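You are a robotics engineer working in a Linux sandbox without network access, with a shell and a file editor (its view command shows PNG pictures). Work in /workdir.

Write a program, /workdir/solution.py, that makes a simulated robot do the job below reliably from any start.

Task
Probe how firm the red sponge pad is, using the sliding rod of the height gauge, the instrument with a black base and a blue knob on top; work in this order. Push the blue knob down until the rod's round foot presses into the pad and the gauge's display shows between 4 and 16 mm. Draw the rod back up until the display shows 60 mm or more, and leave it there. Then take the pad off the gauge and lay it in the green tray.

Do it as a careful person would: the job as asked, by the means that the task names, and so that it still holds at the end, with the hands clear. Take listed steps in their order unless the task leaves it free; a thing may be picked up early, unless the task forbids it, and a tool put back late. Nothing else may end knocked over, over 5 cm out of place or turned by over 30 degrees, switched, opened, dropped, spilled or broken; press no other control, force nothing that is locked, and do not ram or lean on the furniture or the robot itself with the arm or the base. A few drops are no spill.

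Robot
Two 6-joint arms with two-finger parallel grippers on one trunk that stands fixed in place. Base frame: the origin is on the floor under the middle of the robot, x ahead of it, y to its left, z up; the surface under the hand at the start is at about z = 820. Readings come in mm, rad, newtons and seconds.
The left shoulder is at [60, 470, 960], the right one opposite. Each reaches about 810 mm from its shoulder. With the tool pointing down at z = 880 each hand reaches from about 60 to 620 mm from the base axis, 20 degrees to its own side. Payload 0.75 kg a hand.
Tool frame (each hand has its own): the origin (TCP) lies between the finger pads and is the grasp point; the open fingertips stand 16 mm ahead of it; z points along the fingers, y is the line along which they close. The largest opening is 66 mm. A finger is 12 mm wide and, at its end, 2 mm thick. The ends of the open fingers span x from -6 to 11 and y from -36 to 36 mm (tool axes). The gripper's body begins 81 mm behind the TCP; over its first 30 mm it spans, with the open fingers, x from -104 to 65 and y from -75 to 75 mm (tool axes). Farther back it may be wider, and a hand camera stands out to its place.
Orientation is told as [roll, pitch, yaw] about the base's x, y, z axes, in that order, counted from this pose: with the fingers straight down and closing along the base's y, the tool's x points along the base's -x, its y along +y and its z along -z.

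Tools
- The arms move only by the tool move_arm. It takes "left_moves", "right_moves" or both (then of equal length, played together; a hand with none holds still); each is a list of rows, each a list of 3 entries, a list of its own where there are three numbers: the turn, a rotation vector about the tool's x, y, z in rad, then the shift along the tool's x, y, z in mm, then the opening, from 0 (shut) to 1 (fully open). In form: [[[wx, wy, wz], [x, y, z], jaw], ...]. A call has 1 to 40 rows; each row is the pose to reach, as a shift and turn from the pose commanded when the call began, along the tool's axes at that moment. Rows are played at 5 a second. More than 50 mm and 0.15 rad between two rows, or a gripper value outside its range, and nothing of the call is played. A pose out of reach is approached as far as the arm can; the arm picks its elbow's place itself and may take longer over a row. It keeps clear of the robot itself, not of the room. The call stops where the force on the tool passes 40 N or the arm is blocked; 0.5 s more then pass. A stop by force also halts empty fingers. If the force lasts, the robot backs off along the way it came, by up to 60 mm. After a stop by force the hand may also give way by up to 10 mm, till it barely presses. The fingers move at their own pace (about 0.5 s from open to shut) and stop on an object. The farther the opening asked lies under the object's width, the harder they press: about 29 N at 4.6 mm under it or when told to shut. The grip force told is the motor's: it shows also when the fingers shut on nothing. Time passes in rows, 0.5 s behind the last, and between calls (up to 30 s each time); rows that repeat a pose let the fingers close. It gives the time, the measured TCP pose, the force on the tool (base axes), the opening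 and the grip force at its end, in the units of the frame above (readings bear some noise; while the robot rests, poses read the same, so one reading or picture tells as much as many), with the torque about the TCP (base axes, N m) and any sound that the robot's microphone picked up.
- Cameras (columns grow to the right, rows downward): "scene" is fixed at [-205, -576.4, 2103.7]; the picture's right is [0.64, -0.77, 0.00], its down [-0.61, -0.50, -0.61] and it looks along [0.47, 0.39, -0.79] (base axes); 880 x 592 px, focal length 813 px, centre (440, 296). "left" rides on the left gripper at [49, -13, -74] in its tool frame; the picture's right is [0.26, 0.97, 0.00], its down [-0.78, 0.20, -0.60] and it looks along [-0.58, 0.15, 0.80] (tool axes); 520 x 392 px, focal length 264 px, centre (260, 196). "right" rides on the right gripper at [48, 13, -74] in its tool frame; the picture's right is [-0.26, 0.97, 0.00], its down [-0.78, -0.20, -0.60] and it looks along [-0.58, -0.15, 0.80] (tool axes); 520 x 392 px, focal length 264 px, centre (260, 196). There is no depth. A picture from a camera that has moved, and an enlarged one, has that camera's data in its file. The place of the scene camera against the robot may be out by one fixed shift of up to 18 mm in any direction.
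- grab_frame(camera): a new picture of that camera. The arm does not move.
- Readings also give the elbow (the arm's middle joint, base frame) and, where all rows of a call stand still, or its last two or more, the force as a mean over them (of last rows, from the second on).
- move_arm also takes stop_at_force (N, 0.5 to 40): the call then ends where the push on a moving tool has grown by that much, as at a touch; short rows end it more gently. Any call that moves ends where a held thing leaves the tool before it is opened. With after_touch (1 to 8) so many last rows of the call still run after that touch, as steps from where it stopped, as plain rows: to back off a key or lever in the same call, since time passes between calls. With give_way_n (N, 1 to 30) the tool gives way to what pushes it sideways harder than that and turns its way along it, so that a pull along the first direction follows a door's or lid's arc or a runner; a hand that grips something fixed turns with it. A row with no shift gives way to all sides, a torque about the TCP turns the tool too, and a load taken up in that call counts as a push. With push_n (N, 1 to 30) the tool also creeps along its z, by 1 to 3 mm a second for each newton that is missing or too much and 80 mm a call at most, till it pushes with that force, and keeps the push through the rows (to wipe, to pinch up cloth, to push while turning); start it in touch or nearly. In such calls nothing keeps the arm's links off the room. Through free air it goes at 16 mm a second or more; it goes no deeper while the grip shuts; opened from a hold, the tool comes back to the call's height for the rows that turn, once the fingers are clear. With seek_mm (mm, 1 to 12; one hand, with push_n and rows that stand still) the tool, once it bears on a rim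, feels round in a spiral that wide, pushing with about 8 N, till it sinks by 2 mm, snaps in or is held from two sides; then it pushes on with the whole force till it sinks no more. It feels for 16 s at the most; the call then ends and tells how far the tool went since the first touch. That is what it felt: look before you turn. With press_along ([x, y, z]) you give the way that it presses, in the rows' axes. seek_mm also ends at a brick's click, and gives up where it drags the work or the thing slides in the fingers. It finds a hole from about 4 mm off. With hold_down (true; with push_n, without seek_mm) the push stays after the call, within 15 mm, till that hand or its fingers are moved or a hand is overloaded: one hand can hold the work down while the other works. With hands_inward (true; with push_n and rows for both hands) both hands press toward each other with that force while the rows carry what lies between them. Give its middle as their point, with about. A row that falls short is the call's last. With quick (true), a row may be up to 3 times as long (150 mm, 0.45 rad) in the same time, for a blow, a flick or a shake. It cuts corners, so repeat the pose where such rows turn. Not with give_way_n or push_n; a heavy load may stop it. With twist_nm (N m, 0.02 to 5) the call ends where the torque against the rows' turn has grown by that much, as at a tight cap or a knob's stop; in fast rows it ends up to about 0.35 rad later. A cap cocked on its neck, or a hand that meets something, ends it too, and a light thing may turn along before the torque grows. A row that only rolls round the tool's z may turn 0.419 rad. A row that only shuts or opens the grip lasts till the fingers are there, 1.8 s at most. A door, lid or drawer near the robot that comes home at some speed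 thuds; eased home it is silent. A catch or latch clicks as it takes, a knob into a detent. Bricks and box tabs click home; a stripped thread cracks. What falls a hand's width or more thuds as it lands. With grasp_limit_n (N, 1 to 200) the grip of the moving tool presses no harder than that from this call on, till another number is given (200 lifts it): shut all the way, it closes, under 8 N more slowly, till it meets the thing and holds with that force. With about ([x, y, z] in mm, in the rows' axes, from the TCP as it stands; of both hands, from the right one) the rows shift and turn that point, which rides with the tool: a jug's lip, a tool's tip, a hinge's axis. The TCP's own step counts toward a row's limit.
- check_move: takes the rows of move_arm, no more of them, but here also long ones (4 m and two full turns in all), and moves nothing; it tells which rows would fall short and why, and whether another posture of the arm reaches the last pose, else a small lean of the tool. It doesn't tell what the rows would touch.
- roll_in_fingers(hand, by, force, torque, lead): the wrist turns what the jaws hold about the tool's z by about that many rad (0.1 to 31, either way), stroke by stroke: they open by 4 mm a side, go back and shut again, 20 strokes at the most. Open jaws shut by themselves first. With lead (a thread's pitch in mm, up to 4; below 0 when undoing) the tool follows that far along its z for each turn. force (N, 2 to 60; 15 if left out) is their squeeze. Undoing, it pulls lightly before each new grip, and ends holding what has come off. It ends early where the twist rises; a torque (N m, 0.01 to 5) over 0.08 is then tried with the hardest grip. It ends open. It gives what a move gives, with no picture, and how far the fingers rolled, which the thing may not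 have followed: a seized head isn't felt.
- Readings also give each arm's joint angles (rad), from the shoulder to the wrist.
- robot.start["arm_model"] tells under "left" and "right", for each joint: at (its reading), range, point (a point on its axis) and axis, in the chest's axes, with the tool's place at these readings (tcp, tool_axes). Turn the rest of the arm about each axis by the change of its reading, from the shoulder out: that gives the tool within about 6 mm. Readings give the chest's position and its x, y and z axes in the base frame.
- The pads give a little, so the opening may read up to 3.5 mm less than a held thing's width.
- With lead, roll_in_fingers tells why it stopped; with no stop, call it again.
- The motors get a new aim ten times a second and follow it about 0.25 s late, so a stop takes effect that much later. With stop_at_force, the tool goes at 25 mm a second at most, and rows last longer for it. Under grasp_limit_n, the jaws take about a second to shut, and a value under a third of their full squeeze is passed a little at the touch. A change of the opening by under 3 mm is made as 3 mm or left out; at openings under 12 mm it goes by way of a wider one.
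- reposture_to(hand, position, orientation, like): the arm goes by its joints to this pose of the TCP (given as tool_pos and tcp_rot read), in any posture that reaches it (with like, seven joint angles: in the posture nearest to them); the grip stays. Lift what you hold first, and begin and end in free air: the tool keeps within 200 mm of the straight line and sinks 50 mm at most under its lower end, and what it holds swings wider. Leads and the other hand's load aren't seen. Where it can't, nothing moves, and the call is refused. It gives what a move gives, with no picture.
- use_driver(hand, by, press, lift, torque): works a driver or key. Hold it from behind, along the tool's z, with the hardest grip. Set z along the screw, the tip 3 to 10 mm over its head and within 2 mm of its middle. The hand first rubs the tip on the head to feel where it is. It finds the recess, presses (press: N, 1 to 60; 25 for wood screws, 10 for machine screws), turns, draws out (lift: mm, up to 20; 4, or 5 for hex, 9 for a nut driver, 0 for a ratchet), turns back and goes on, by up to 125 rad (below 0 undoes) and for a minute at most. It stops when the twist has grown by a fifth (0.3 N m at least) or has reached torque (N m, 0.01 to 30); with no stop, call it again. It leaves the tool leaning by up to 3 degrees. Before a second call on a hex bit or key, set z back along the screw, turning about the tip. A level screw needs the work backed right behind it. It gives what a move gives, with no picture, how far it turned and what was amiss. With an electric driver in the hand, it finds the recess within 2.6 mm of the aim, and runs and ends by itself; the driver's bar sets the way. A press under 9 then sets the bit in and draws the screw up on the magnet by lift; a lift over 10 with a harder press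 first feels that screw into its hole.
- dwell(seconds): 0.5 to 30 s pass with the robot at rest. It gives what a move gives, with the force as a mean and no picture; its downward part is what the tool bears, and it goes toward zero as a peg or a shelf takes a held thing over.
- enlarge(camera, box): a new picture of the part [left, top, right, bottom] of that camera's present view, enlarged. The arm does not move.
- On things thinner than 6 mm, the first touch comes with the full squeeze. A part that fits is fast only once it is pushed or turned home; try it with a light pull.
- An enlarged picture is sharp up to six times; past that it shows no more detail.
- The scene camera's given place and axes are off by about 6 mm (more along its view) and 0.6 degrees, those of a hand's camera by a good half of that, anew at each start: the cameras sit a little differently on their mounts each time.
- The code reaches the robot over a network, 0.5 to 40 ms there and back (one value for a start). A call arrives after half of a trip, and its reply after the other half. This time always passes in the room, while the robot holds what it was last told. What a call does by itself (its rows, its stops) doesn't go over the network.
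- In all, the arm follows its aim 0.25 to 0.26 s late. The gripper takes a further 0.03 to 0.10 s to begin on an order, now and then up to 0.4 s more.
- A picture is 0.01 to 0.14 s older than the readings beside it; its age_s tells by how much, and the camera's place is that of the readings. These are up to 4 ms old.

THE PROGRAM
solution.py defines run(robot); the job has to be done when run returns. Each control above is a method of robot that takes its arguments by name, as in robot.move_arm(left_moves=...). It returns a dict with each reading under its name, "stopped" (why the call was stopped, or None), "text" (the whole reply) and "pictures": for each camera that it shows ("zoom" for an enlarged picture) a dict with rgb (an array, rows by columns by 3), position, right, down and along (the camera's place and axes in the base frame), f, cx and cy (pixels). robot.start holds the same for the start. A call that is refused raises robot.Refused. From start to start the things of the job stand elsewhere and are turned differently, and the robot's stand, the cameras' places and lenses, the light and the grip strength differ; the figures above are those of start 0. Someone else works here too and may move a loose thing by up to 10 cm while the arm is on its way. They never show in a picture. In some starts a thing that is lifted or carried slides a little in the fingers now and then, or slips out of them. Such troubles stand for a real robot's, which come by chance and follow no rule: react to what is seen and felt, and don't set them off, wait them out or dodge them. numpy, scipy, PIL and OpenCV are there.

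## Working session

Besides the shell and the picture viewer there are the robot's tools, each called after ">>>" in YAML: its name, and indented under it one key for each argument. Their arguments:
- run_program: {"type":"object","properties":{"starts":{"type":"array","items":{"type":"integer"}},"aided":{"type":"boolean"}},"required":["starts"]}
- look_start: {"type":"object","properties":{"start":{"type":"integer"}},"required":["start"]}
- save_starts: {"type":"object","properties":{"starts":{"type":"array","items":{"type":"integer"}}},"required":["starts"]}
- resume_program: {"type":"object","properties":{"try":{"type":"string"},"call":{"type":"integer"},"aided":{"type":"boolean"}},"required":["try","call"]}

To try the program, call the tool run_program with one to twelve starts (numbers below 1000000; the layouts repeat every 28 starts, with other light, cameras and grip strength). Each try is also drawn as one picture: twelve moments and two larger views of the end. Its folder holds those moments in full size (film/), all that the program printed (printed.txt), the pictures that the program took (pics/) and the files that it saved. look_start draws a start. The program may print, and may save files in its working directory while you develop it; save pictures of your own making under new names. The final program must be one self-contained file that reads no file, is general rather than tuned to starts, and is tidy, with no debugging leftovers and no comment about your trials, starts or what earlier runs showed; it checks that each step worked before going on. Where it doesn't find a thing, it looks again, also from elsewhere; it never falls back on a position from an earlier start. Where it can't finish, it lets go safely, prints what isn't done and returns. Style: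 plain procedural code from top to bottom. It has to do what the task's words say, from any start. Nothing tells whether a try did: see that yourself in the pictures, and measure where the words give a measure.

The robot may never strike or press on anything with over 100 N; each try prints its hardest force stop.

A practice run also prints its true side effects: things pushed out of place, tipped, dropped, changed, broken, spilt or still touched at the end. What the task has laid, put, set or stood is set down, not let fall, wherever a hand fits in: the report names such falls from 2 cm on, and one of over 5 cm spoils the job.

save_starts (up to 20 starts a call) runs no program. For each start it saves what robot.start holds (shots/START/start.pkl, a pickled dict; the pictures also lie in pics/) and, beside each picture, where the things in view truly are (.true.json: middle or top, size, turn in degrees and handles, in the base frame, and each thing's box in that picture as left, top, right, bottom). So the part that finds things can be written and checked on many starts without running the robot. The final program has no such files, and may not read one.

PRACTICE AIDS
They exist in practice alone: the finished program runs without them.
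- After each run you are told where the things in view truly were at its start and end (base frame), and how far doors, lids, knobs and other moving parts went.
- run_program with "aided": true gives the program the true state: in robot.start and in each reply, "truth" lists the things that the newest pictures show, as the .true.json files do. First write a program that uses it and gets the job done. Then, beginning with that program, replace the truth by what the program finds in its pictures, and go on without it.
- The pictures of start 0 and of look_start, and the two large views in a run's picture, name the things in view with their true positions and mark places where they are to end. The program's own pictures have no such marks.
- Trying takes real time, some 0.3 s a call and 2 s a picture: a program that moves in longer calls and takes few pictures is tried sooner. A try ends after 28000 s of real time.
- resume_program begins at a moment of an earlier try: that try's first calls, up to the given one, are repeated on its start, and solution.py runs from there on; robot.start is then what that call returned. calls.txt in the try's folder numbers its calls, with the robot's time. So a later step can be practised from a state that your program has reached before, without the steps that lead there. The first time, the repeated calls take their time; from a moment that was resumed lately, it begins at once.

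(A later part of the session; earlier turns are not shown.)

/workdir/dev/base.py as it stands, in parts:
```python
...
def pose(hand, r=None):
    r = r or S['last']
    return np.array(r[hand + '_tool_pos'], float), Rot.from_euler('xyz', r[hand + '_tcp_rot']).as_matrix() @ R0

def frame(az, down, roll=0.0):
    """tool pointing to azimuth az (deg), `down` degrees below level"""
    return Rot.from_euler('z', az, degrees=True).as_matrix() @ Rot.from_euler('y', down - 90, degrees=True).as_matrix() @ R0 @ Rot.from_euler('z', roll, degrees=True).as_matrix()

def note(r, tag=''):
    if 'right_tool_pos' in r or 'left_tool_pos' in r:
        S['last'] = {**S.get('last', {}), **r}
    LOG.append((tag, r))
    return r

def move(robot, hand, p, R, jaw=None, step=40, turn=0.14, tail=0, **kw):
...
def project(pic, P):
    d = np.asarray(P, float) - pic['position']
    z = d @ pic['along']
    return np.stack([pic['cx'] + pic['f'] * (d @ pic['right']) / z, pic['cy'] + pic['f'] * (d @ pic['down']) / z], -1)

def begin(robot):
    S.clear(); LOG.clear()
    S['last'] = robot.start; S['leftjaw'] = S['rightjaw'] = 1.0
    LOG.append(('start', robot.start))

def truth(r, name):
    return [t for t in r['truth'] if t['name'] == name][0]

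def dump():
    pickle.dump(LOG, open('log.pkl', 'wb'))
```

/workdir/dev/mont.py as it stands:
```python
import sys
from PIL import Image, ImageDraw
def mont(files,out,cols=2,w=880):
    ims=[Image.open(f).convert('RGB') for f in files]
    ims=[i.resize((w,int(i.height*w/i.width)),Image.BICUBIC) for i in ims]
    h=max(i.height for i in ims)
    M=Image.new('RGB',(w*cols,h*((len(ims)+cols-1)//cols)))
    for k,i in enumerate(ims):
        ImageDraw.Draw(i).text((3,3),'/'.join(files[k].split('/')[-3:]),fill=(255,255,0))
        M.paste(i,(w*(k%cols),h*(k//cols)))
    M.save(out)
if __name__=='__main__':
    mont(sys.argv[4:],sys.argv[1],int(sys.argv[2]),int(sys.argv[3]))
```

View /tmp/a.png

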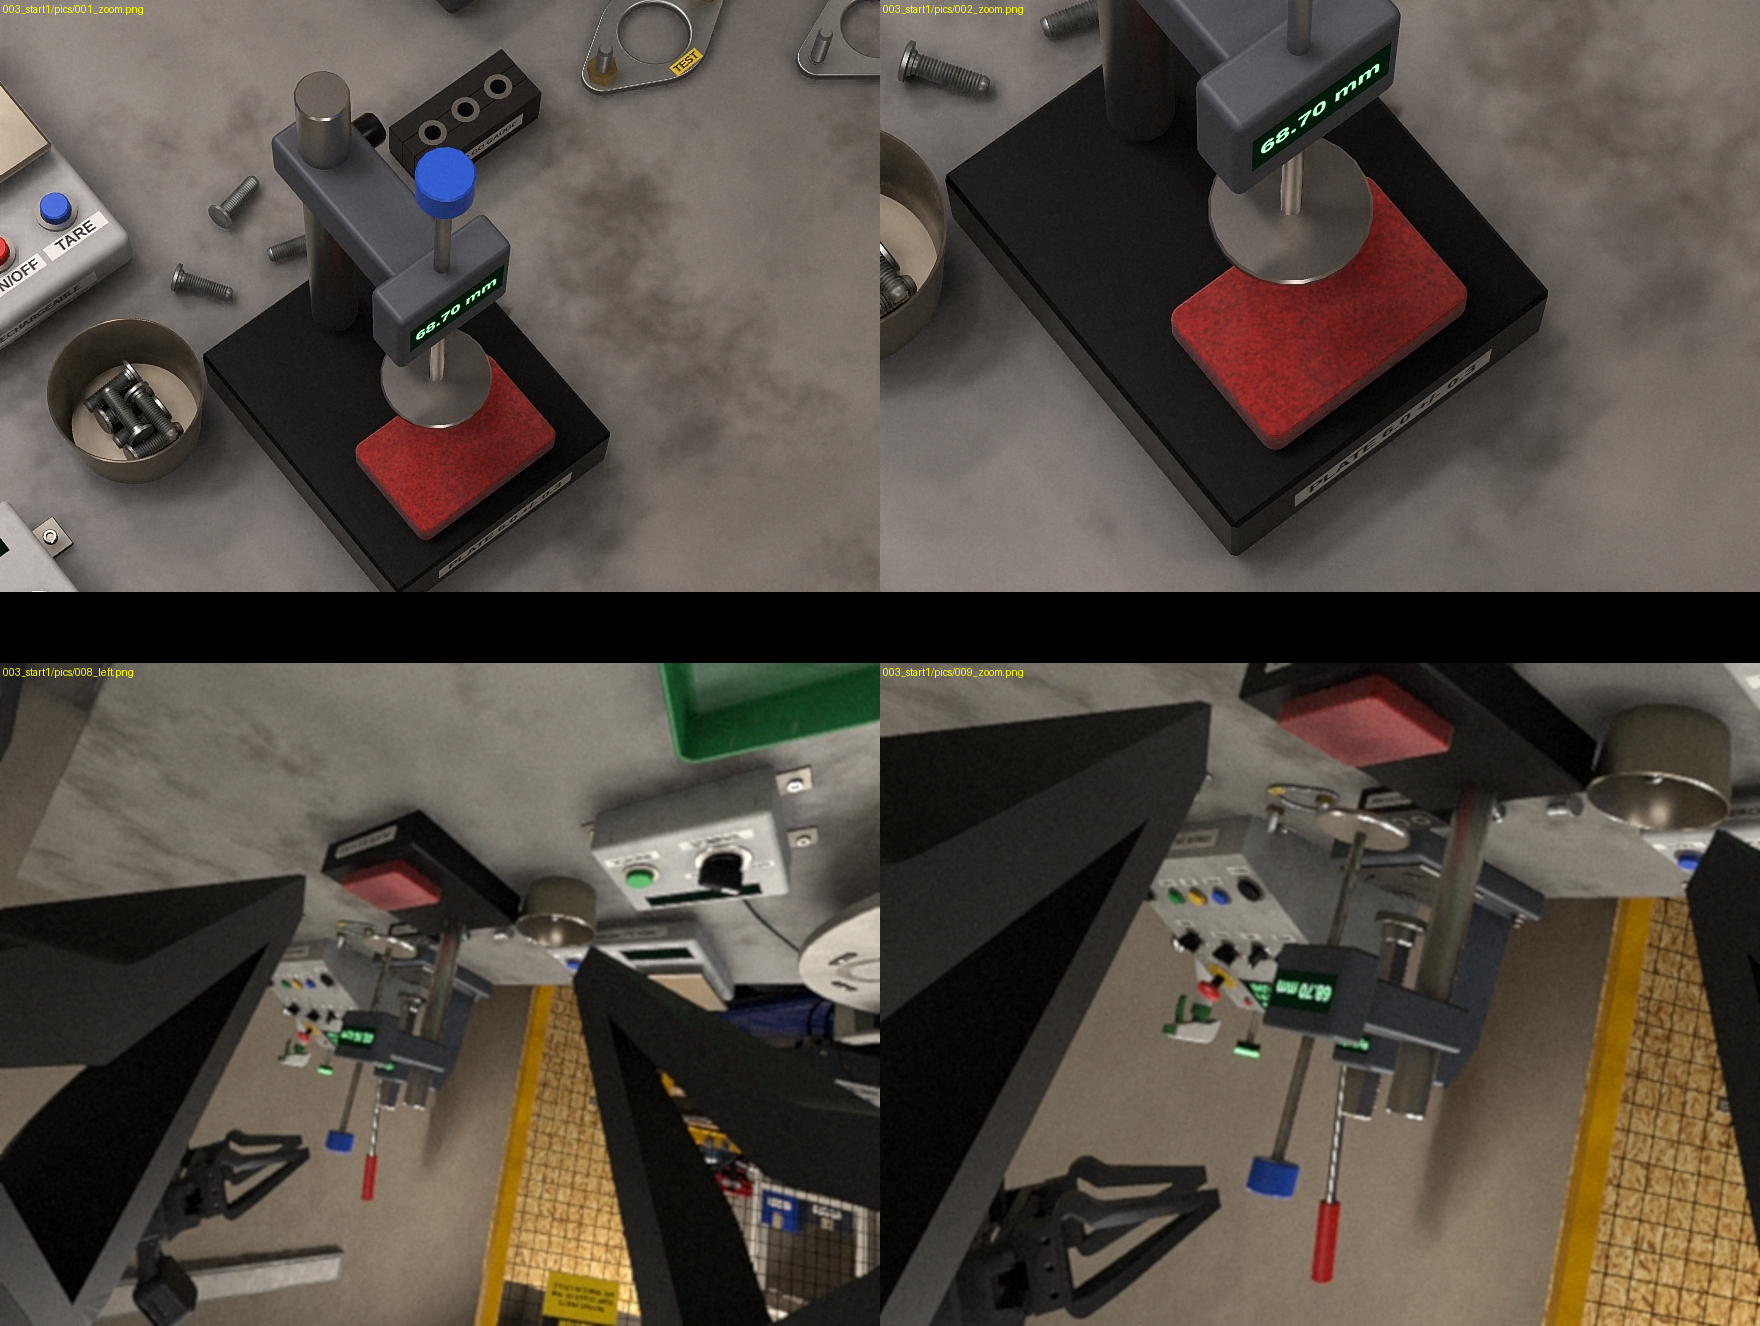

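```bash
cd /workdir; cat > dev/t1.py <<'E'
import pickle,sys; sys.path.insert(0,'dev')
from base import *
L=pickle.load(open('runs/003_start1/log.pkl','rb'))
pic=L[1][1]['pictures']['zoom']
def back(pic,u,z):
    d=pic['along']+pic['right']*(u[0]-pic['cx'])/pic['f']+pic['down']*(u[1]-pic['cy'])/pic['f']
    return pic['position']+d*(z-pic['position'][2])/d[2]
for n,u,z in [('base fl',(396,592),860),('base fr',(609,433),860),('base bl',(204,356),860),('knob top',(445,175),1156),('col top',(322,95),1100),('rod at head',(441,270),1050),('foot c',(436,378),932),('foot l',(381,378),932),('foot r',(492,378),932),('knob l',(415,176),1156),('knob r',(475,176),1156)]:
    print(n,back(pic,u,z).round(1))
pic=L[2][1]['pictures']['zoom']
im=pic['rgb'].astype(int)
m=((im[...,0]>1.8*im[...,1])&(im[...,0]>70)).astype(np.uint8)
c=max(cv2.findContours(m,cv2.RETR_EXTERNAL,cv2.CHAIN_APPROX_NONE)[0],key=len)[:,0]
P=np.array([back(pic,u,876) for u in c])
print(cv2.minAreaRect(P[:,:2].astype(np.float32)))
cv2.imwrite('/tmp/a.png',cv2.resize(pic['rgb'][140:480,270:620,::-1],None,fx=3,fy=3,interpolation=cv2.INTER_CUBIC))
E
python3 dev/t1.py
```

```text
base fl [ 463.3 -125.5  860. ]
base fr [ 463.7 -284.7  860. ]
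base bl [ 649.5 -126.7  860. ]
knob top [ 530.5 -203.7 1156. ]
col top [ 625.4 -204.5 1100. ]
rod at head [ 534.7 -208.5 1050. ]
foot c [ 529.6 -205.   932. ]
foot l [ 548.3 -180.9  932. ]
foot r [ 510.4 -229.5  932. ]
knob l [ 538.5 -192.7 1156. ]
knob r [ 521.7 -214.1 1156. ]
((509.2748718261719, -205.1826171875), (69.00265502929688, 100.66728210449219), 0.058562714606523514)
```

```bash
cd /workdir; cat > dev/e2.py <<'E'
def run(robot):
    begin(robot)
    K = np.array(truth(robot.start, 'gauge plunger')['handles'][0])
    P = np.array(truth(robot.start, 'scouring pad')['centre'])
    R = frame(20, 15)
    move(robot, 'right', K - R[:, 2] * 100, R)
    move(robot, 'right', K - R[:, 2] * 100, R)
    note(robot.grab_frame(camera='right'), 'k1')
    move(robot, 'right', K - R[:, 2] * 45, R)
    move(robot, 'right', K - R[:, 2] * 45, R)
    note(robot.grab_frame(camera='right'), 'k2')
    for j in (0.75, 0.5, 0.25, 0.0):
        move(robot, 'right', K - R[:, 2] * 45, R, jaw=j, tail=3)
        note(robot.grab_frame(camera='right'), 'jaw')
    move(robot, 'right', K - R[:, 2] * 150, R, jaw=1.0)
    R = frame(90, 50)
    G = P + [0, -35, 8]
    move(robot, 'right', G - R[:, 2] * 150 + [-60, 0, 50], R)
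    move(robot, 'right', G - R[:, 2] * 120, R)
    move(robot, 'right', G - R[:, 2] * 120, R)
    note(robot.grab_frame(camera='right'), 'p1')
    move(robot, 'right', G - R[:, 2] * 50, R)
    move(robot, 'right', G - R[:, 2] * 50, R)
    note(robot.grab_frame(camera='right'), 'p2')
    sc = robot.start['pictures']['scene']
    u = project(sc, P)
    r = note(robot.enlarge(camera='scene', box=[int(u[0] - 110), int(u[1] - 84), int(u[0] + 110), int(u[1] + 64)]))
    for k in range(6):
        p0, R_ = pose('right')
        note(robot.move_arm(right_moves=[[[0, 0, 0], [0, 1.0, 0], 1.0]]))
        print('y step', np.round(R_.T @ (pose('right')[0] - p0), 1))
    for k in range(10):
        p0, R_ = pose('right')
        note(robot.move_arm(right_moves=[[[0, 0, 0], [0, -1.0, 0], 1.0]]))
        print('-y step', np.round(R_.T @ (pose('right')[0] - p0), 1))
    for k in range(4):
        p0, R_ = pose('right')
        note(robot.move_arm(right_moves=[[[0, 0, 0], [0, 0, 0], 1.0]]))
        print('0 step', np.round(R_.T @ (pose('right')[0] - p0), 1))
    dump()
E
cat dev/base.py dev/e2.py > solution.py
```

```text
(no output)
```

>>> run_program:
  starts: [1,19]
  aided: true

```text
start 1: the program ran to its end; ended at 33 s after 43 calls; force stops 0; side effects: none; picture: runs/004_start1/film.png
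truly, at the start (base frame, mm): gauge plunger middle [533.0, -210.0, 1026.0], slid to 1.3 (shut 0.0, open 70.0); scouring pad middle [513.0, -210.0, 868.0]; green tray top [357.0, 209.0, 823.0], turned -8.0 degrees; green tray middle [357.0, 209.0, 840.0], turned -8.0 degrees
truly, at the end (base frame, mm): gauge plunger middle [533.0, -210.0, 1026.0], slid to 1.3 (shut 0.0, open 70.0); scouring pad middle [513.0, -210.0, 868.0]; green tray top [357.0, 209.0, 823.0], turned -8.0 degrees; height gauge middle [560.0, -210.0, 960.0], turned -90.0 degrees; stud middle [691.0, -228.0, 827.0], turned -25.0 degrees; hole gauge middle [690.0, -360.0, 835.0], turned -90.0 degrees; stud middle [705.0, -166.0, 827.0], turned 120.0 degrees; stud middle [649.0, -89.0, 841.0], turned 88.0 degrees; stud middle [638.0, -80.0, 831.0], turned 175.0 degrees; stud middle [740.0, -218.0, 827.0], turned -170.0 degrees; stud middle [653.0, -80.0, 831.0], turned -5.0 degrees; brass nut middle [668.0, -454.0, 830.0], turned -87.0 degrees; steel cup middle [660.0, -80.0, 845.0], turned -90.0 degrees; stud middle [661.0, -75.0, 840.0], turned -87.0 degrees; stud middle [667.0, -80.0, 831.0], turned 175.0 degrees; stud middle [682.0, -80.0, 831.0], turned -5.0 degrees
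truly, parts that move: gauge plunger slides from 0 (shut) to 70 (open) mm: 1.3 at the start, 1.3 to 1.3 on the way, 1.3 at the end; round table index button slides from 0 (shut) to 4 (open) mm: -0 at the start, -0 to -0 on the way, -0 at the end
right to [ 442.2 -243.  1173.9] err [-2.3 -3.   5. ] [ 0.4  0.1 -0.5] F [0.4, 1.3, 5.7] w 66.0 None []
right to [ 442.2 -243.  1173.9] err [-0.1  3.  -0.5] [-0.4 -0.6  0.5] F [-0.4, 2.9, 5.9] w 66.0 None []
right to [ 492.2 -224.9 1159.6] err [-1.  -0.9 -7.1] [-0.7  0.9  0. ] F [-11.6, -6.6, -2.8] w 66.0 None []
right to [ 492.2 -224.9 1159.6] err [ 1.7  0.6 -0.5] [ 0.1  0.1 -0.1] F [-10.4, -7.6, -3.4] w 66.0 None []
right to [ 492.2 -224.9 1159.6] err [1.9 1.2 0.4] [ 0.1 -0.1 -0.1] F [-0.9, -3.0, 0.8] w 49.9 None []
right to [ 492.2 -224.9 1159.6] err [1.7 1.5 0.5] [ 0.1 -0.3 -0.1] F [7.0, 3.3, 3.1] w 33.0 None []
right to [ 492.2 -224.9 1159.6] err [ 1.1  1.  -3.2] [-0.5  0.2  0.2] F [7.9, 8.4, 1.8] w 16.9 None []
right to [ 492.2 -224.9 1159.6] err [ 0.8  0.9 -4.9] [-0.2  0.8  0.3] F [10.1, 8.9, 0.4] w 0.0 None []
right to [ 396.8 -259.6 1186.8] err [-1.7 -2.8  6.6] [ 0.5 -0.9 -0.3] F [9.1, 6.7, 4.3] w 66.0 None []
right to [ 453.  -341.4 1040.9] err [-4.  -0.8 -0.1] [ 0.5 -0.1 -0.3] F [-14.2, 0.9, -6.4] w 66.0 None []
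right to [ 513.  -322.1  967.9] err [-2.2 -1.7  1.8] [-0.4  0.5 -0.1] F [-16.4, -2.1, -1.3] w 66.0 None []
right to [ 513.  -322.1  967.9] err [ 0.3  0.5 -1.2] [-0.3  0.1  0.4] F [-17.1, -2.2, -1.5] w 66.0 None []
right to [ 513.  -277.1  914.3] err [ 6.5 -0.1  5.4] [ 0.2 -1.1 -0.1] F [4.8, -0.4, 5.7] w 66.0 None []
right to [ 513.  -277.1  914.3] err [ 0.8  1.2 -1.8] [ 0.2 -0.  -0.1] F [4.1, 0.3, 5.7] w 66.0 None []
y step [1.6 1.9 1.8]
y step [0.8 1.5 0.9]
y step [1.3 1.1 1.3]
y step [0.3 0.7 0.7]
y step [1.1 1.3 1.3]
y step [0.9 1.8 2.2]
-y step [-0.   0.2  0.1]
-y step [-0.1  0.  -0.1]
-y step [-0.3 -0.3 -0.2]
-y step [-0.4 -0.7 -0.5]
-y step [-1.1 -1.7 -1.2]
-y step [-0.2 -0.2 -0.2]
-y step [-1.  -1.  -0.7]
-y step [-0.4 -0.3 -0.3]
-y step [-0.6 -1.7 -0.1]
-y step [ 0.  -0.8  0.2]
0 step [ 0.  -0.2 -0.1]
0 step [-0.1 -0.1 -0.1]
0 step [-0.1 -0.2 -0.1]
0 step [-0.  -0.2 -0. ]

start 19: the program ran to its end; ended at 33 s after 43 calls; force stops 0; side effects: none; picture: runs/004_start19/film.png
truly, at the start (base frame, mm): gauge plunger middle [583.0, -160.0, 1026.0], slid to 1.3 (shut 0.0, open 70.0); scouring pad middle [563.0, -160.0, 868.0]; green tray top [379.0, 150.0, 823.0], turned -115.0 degrees
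truly, at the end (base frame, mm): gauge plunger middle [583.0, -160.0, 1026.0], slid to 1.3 (shut 0.0, open 70.0); scouring pad middle [563.0, -160.0, 868.0]; green tray top [379.0, 150.0, 823.0], turned -115.0 degrees; height gauge middle [610.0, -160.0, 960.0], turned -90.0 degrees; hole gauge middle [740.0, -310.0, 835.0], turned -90.0 degrees; stud middle [768.0, -229.0, 827.0], turned 65.0 degrees; stud middle [755.0, -116.0, 827.0], turned 120.0 degrees; stud middle [699.0, -39.0, 841.0], turned 88.0 degrees; stud middle [790.0, -168.0, 827.0], turned -170.0 degrees; stud middle [688.0, -30.0, 831.0], turned 175.0 degrees; stud middle [703.0, -30.0, 831.0], turned -5.0 degrees; steel cup middle [710.0, -30.0, 845.0], turned -90.0 degrees; stud middle [711.0, -25.0, 840.0], turned -87.0 degrees; stud middle [717.0, -30.0, 831.0], turned 175.0 degrees; stud middle [732.0, -30.0, 831.0], turned -5.0 degrees; studded test flange middle [720.0, -450.0, 837.0], turned -87.0 degrees
truly, parts that move: gauge plunger slides from 0 (shut) to 70 (open) mm: 1.3 at the start, 1.3 to 1.3 on the way, 1.3 at the end; round table index button slides from 0 (shut) to 4 (open) mm: -0 at the start, -0 to -0 on the way, -0 at the end
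right to [ 492.2 -193.  1173.9] err [-1.5 -4.   0.7] [ 0.2  0.3 -0.6] F [-4.0, -3.7, 0.9] w 66.1 None []
right to [ 492.2 -193.  1173.9] err [ 0.3  1.4 -3.9] [-0.7 -0.   0.2] F [-9.3, -8.3, -2.6] w 66.1 None []
right to [ 542.2 -174.9 1159.6] err [-2.6  2.8  0.1] [-0.3 -0.1  0.3] F [-12.8, -7.2, -3.3] w 66.1 None []
right to [ 542.2 -174.9 1159.6] err [0.8 0.5 0.4] [ 0.1 -0.1  0.2] F [-12.2, -8.1, -2.0] w 66.1 None []
right to [ 542.2 -174.9 1159.6] err [ 1.3 -0.4 -0.1] [ 0.2  0.2 -0.1] F [-10.5, -10.2, -2.2] w 50.1 None []
right to [ 542.2 -174.9 1159.6] err [1.5 0.3 2. ] [ 0.  -0.5 -0.2] F [-2.4, -3.7, 1.4] w 33.0 None []
right to [ 542.2 -174.9 1159.6] err [ 0.4  1.1 -1.1] [0.  0.3 0.1] F [2.1, 4.0, 2.9] w 16.0 None []
right to [ 542.2 -174.9 1159.6] err [ 0.6  0.9 -1. ] [ 0.1  0.3 -0. ] F [2.5, 4.7, 1.2] w 0.0 None []
right to [ 446.8 -209.6 1186.8] err [ 3.5  2.7 -5.8] [-0.5  0.1 -0.1] F [11.2, 9.1, 2.8] w 65.8 None []
right to [ 503.  -291.4 1040.9] err [-6.3 -1.7  6.7] [ 0.8 -0.3  0. ] F [-16.6, -0.2, -4.9] w 65.8 None []
right to [ 563.  -272.1  967.9] err [ 0.2 -3.4  0.5] [-0.3  0.5  0.2] F [-19.4, -4.0, -2.3] w 65.8 None []
right to [ 563.  -272.1  967.9] err [3.8 0.4 0.1] [-0.2 -0.7  0.2] F [4.0, -0.8, 5.2] w 65.8 None []
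right to [ 563.  -227.1  914.3] err [ 1.  -0.8  4.3] [-0.  -0.4 -0.2] F [3.3, 0.6, 5.6] w 65.8 None []
right to [ 563.  -227.1  914.3] err [ 0.6  0.1 -0.4] [ 0.1  0.1 -0.3] F [4.0, 0.2, 5.8] w 65.8 None []
y step [1.6 1.8 2.2]
y step [0.7 1.1 1.5]
y step [-0.   0.1  0.4]
y step [1.7 2.  2.5]
y step [1.9 1.7 2. ]
y step [0.5 0.7 1. ]
-y step [0.1 0.1 0.1]
-y step [-0.1  0.  -0. ]
-y step [-1.2 -1.1 -1. ]
-y step [-0.1 -0.1 -0.2]
-y step [-2.1 -1.5 -1.7]
-y step [-2.2 -1.6 -1.8]
-y step [-0.4 -0.7 -0.2]
-y step [ 0.4 -1.6  1. ]
-y step [-0.3 -0.5 -0. ]
-y step [ 0.  -0.7 -0.1]
0 step [-0.  -0.4 -0. ]
0 step [-0.1 -0.1 -0.1]
0 step [-0.1  0.  -0. ]
0 step [-0.1 -0.1 -0.1]
```

```bash
cd /workdir; ls runs/004_start1/pics/*.png; python3 dev/mont.py /tmp/a.png 3 640 $(ls runs/004_start1/pics/*.png | tail -n +4)
```

```text
runs/004_start1/pics/000_left.png
runs/004_start1/pics/000_right.png
runs/004_start1/pics/000_scene.png
runs/004_start1/pics/003_right.png
runs/004_start1/pics/007_right.png
runs/004_start1/pics/009_right.png
runs/004_start1/pics/011_right.png
runs/004_start1/pics/013_right.png
runs/004_start1/pics/016_right.png
runs/004_start1/pics/022_right.png
runs/004_start1/pics/025_right.png
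runs/004_start1/pics/026_zoom.png
```

View /tmp/a.png

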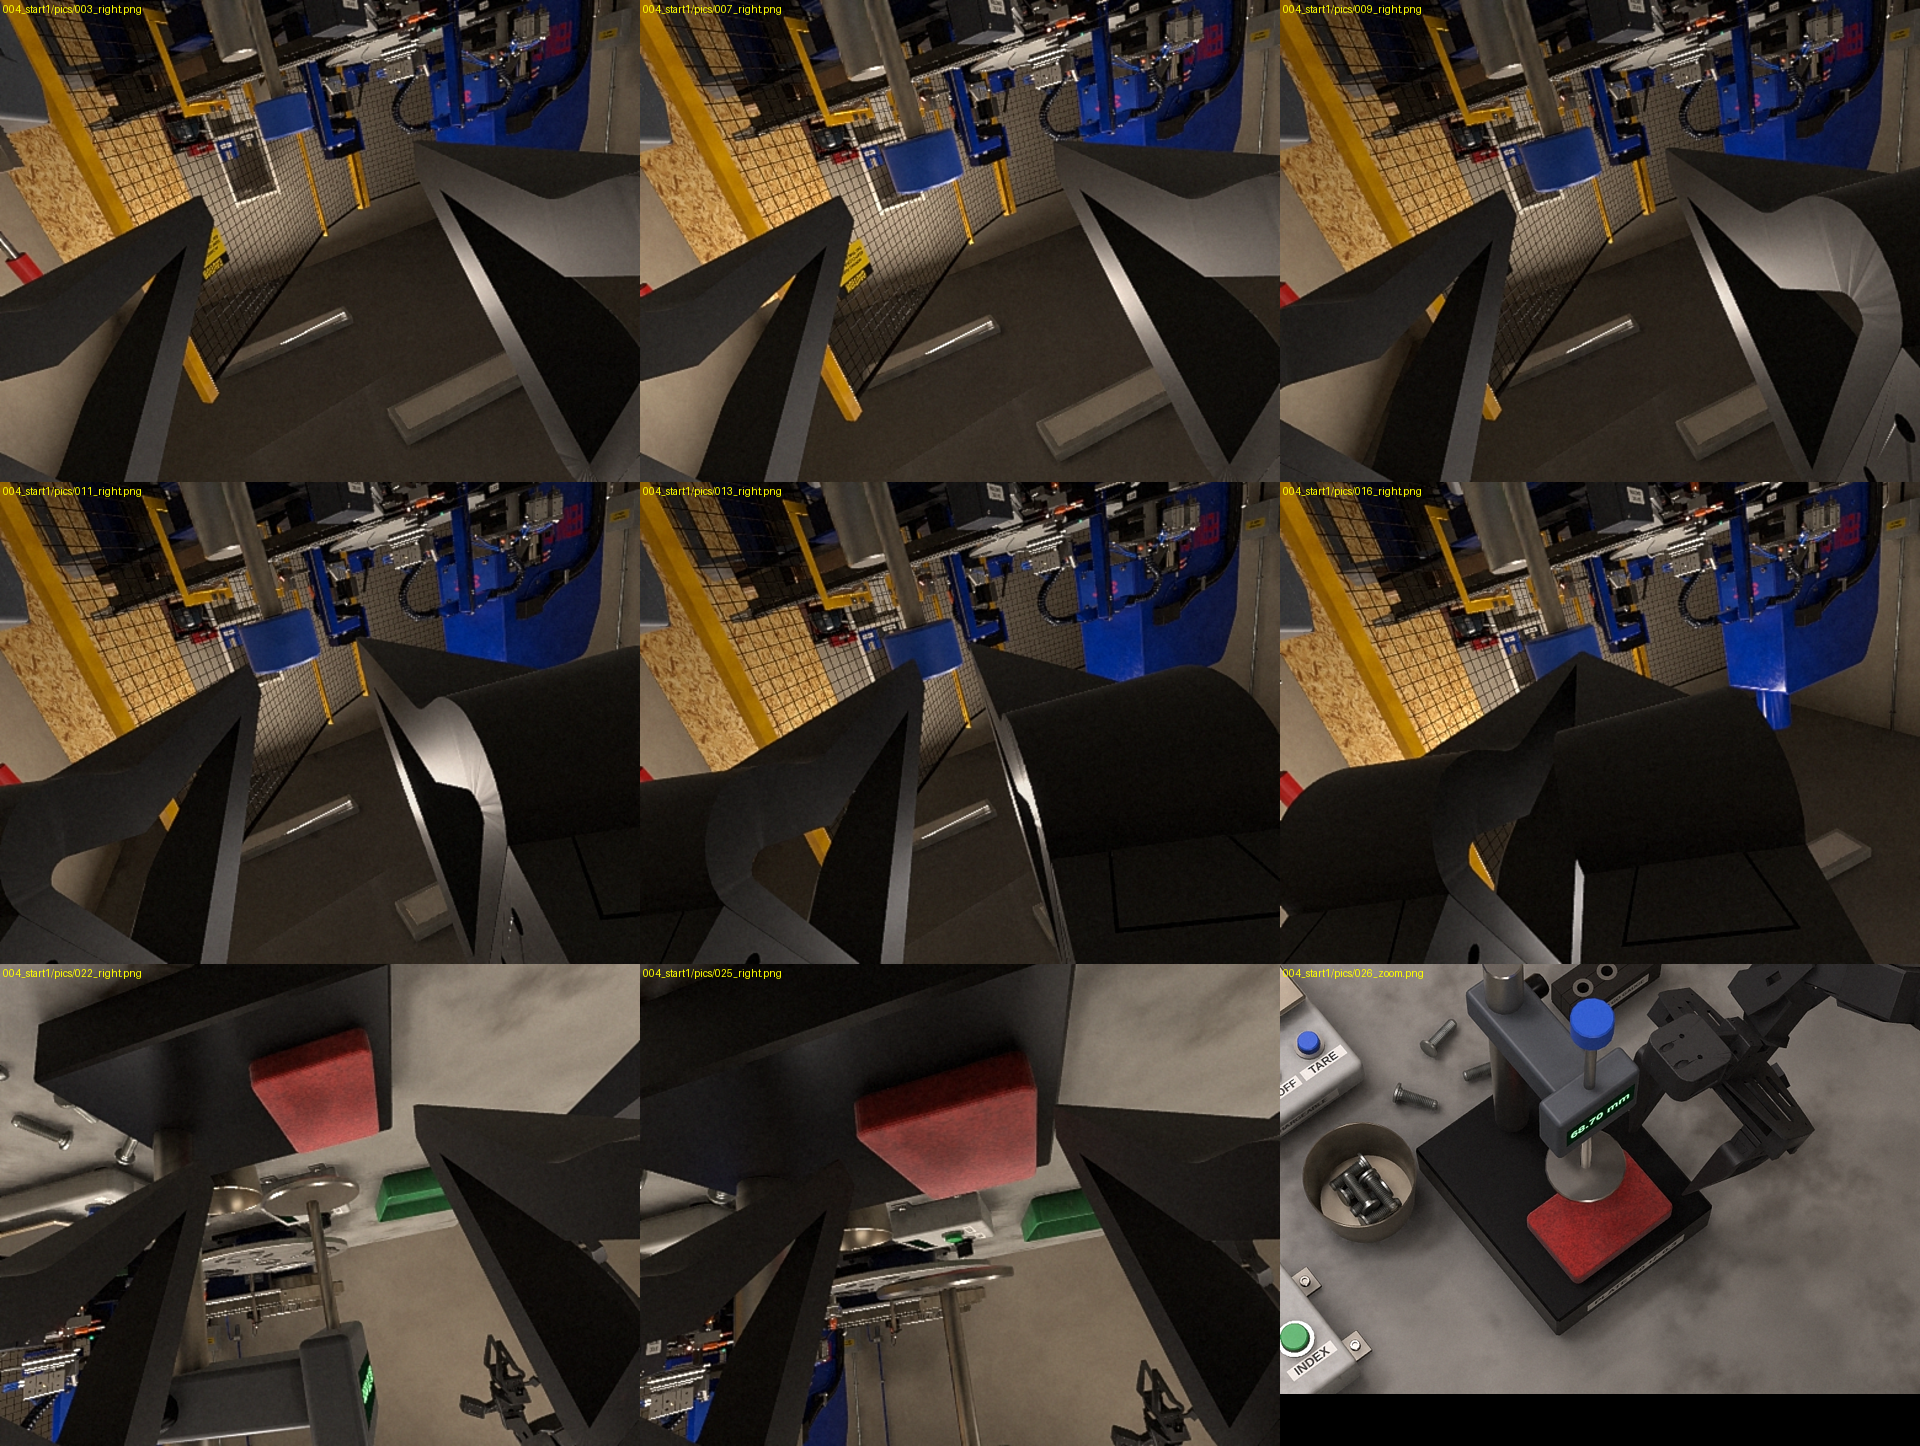

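```bash
cd /workdir; cat > dev/t2.py <<'E'
import pickle,sys; sys.path.insert(0,'dev')
from base import *
ims=[]
for s in (1,19):
    L=pickle.load(open(f'runs/004_start{s}/log.pkl','rb'))
    K = np.array(truth(L[0][1], 'gauge plunger')['handles'][0]); P = np.array(truth(L[0][1], 'scouring pad')['centre'])
    last=None
    for tag,r in L:
        if 'right_tool_pos' in r: last=r
        if tag in('k1','k2','p1','p2'):
            pic=r['pictures']['right']; im=cv2.resize(pic['rgb'][...,::-1],None,fx=1.5,fy=1.5)
            im=(255*(im/255.)**0.7).astype(np.uint8)
            p,R=pose('right',last)
            print(s,tag,(R.T@(pic['position']-p)).round(1),(R.T@pic['along']).round(3),(R.T@pic['right']).round(3),pic['f'],list(r.keys())[:30] if tag=='k1' else '')
            pts=[P+[a*32,b*48,c*8] for a in(-1,1) for b in(-1,1) for c in (-1,1)] if tag[0]=='p' else [K+[14*np.cos(a),14*np.sin(a),c*8] for a in np.arange(0,6.28,.5) for c in (-1,1)]
            pts+=[p+R@[x,y,16] for x in (-6,6) for y in(-33,33)]
            for u in project(pic,np.array(pts)): cv2.circle(im,tuple((u*1.5).astype(int)),2,(0,255,0),-1)
            ims.append(im[:400,100:700])
cv2.imwrite('/tmp/a.png',np.vstack([np.hstack(ims[0:3]),np.hstack(ims[3:6]),np.hstack(ims[6:8]+[ims[0]*0])]))
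E
python3 dev/t2.py
```

```text
1 k1 [ 49.3  12.8 -74.1] [-0.58  -0.152  0.801] [-0.255  0.967 -0.002] 264.3 ['stopped', 'text', 'taken', 'truth', 'pictures']
1 k2 [ 49.2  12.7 -74.3] [-0.579 -0.153  0.801] [-0.255  0.967 -0.   ] 264.3 
1 p1 [ 49.2  12.9 -73.5] [-0.577 -0.153  0.802] [-0.254  0.967  0.001] 264.3 
1 p2 [ 48.9  13.2 -73.2] [-0.578 -0.153  0.802] [-0.254  0.967  0.001] 264.3 
19 k1 [ 50.1  13.6 -73.3] [-0.576 -0.154  0.803] [-0.256  0.967  0.002] 264.3 ['stopped', 'text', 'taken', 'truth', 'pictures']
19 k2 [ 50.   13.2 -73. ] [-0.576 -0.153  0.803] [-0.256  0.967  0.001] 264.3 
19 p1 [ 49.8  13.2 -72.7] [-0.577 -0.153  0.802] [-0.257  0.966 -0.001] 264.3 
19 p2 [ 49.9  13.6 -72.9] [-0.576 -0.153  0.803] [-0.256  0.967  0.   ] 264.3 
```

View /tmp/a.png

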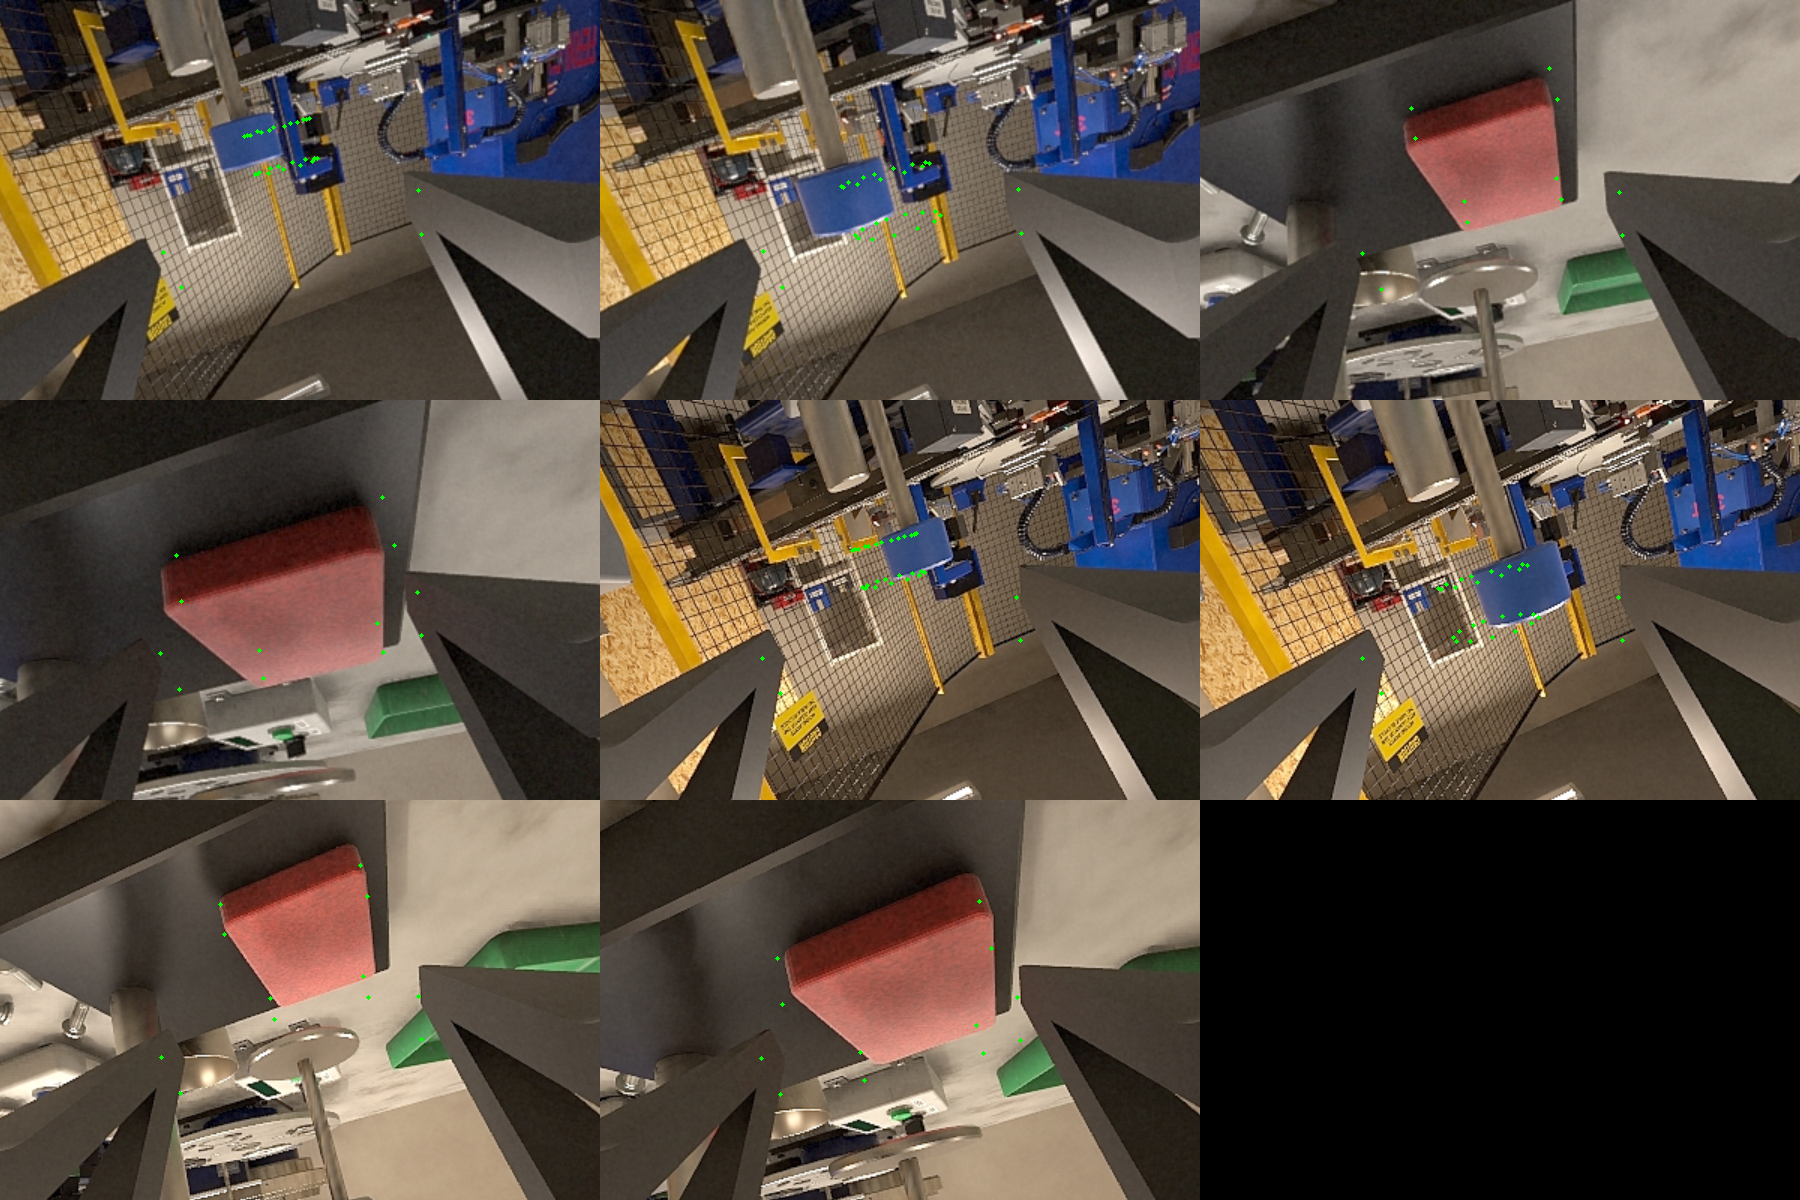

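```bash
cd /workdir; cat > dev/t3.py <<'E'
import pickle,sys; sys.path.insert(0,'dev')
from base import *
ims=[]
for s in (1,2,3,5,8,19,22,25,13):
    d=pickle.load(open(f'shots/{s}/start.pkl','rb'))
    ims.append(cv2.resize((255*(d['pictures']['right']['rgb'][40:330,40:480,::-1]/255.)**.6).astype(np.uint8),None,fx=1.4,fy=1.4))
cv2.imwrite('/tmp/a.png',np.vstack([np.hstack(ims[0:3]),np.hstack(ims[3:6]),np.hstack(ims[6:9])]))
for h in('right','left'):
  A=[]
  for s in range(40):
    d=pickle.load(open(f'shots/{s}/start.pkl','rb')); pic=d['pictures'][h]; p,R=pose(h,d)
    A.append(np.r_[R.T@(pic['position']-p),R.T@pic['along'],R.T@pic['right'],pic['f'],pic['cx'],pic['cy']])
  np.set_printoptions(suppress=True,linewidth=150)
  print(np.mean(A,0).round(3),np.std(A,0).round(3),np.min(A,0).round(2),np.max(A,0).round(2),sep='\n')
E
python3 dev/t3.py
```

```text
[ 48.663  12.838 -73.327  -0.576  -0.153   0.803  -0.256   0.967   0.    264.3   260.    196.   ]
[0.576 0.351 0.347 0.001 0.001 0.    0.001 0.    0.001 0.    0.    0.   ]
[ 47.86  12.25 -73.77  -0.58  -0.15   0.8   -0.26   0.97  -0.   264.3  260.   196.  ]
[ 51.11  13.5  -71.71  -0.58  -0.15   0.8   -0.25   0.97   0.   264.3  260.   196.  ]
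[ 48.51  -12.82  -72.881  -0.576   0.152   0.803   0.256   0.967   0.    264.3   260.    196.   ]
[0.438 0.354 0.18  0.001 0.001 0.001 0.001 0.    0.001 0.    0.    0.   ]
[ 47.78 -13.6  -73.24  -0.58   0.15   0.8    0.25   0.97  -0.   264.3  260.   196.  ]
[ 49.34 -12.2  -72.44  -0.57   0.15   0.8    0.26   0.97   0.   264.3  260.   196.  ]
```

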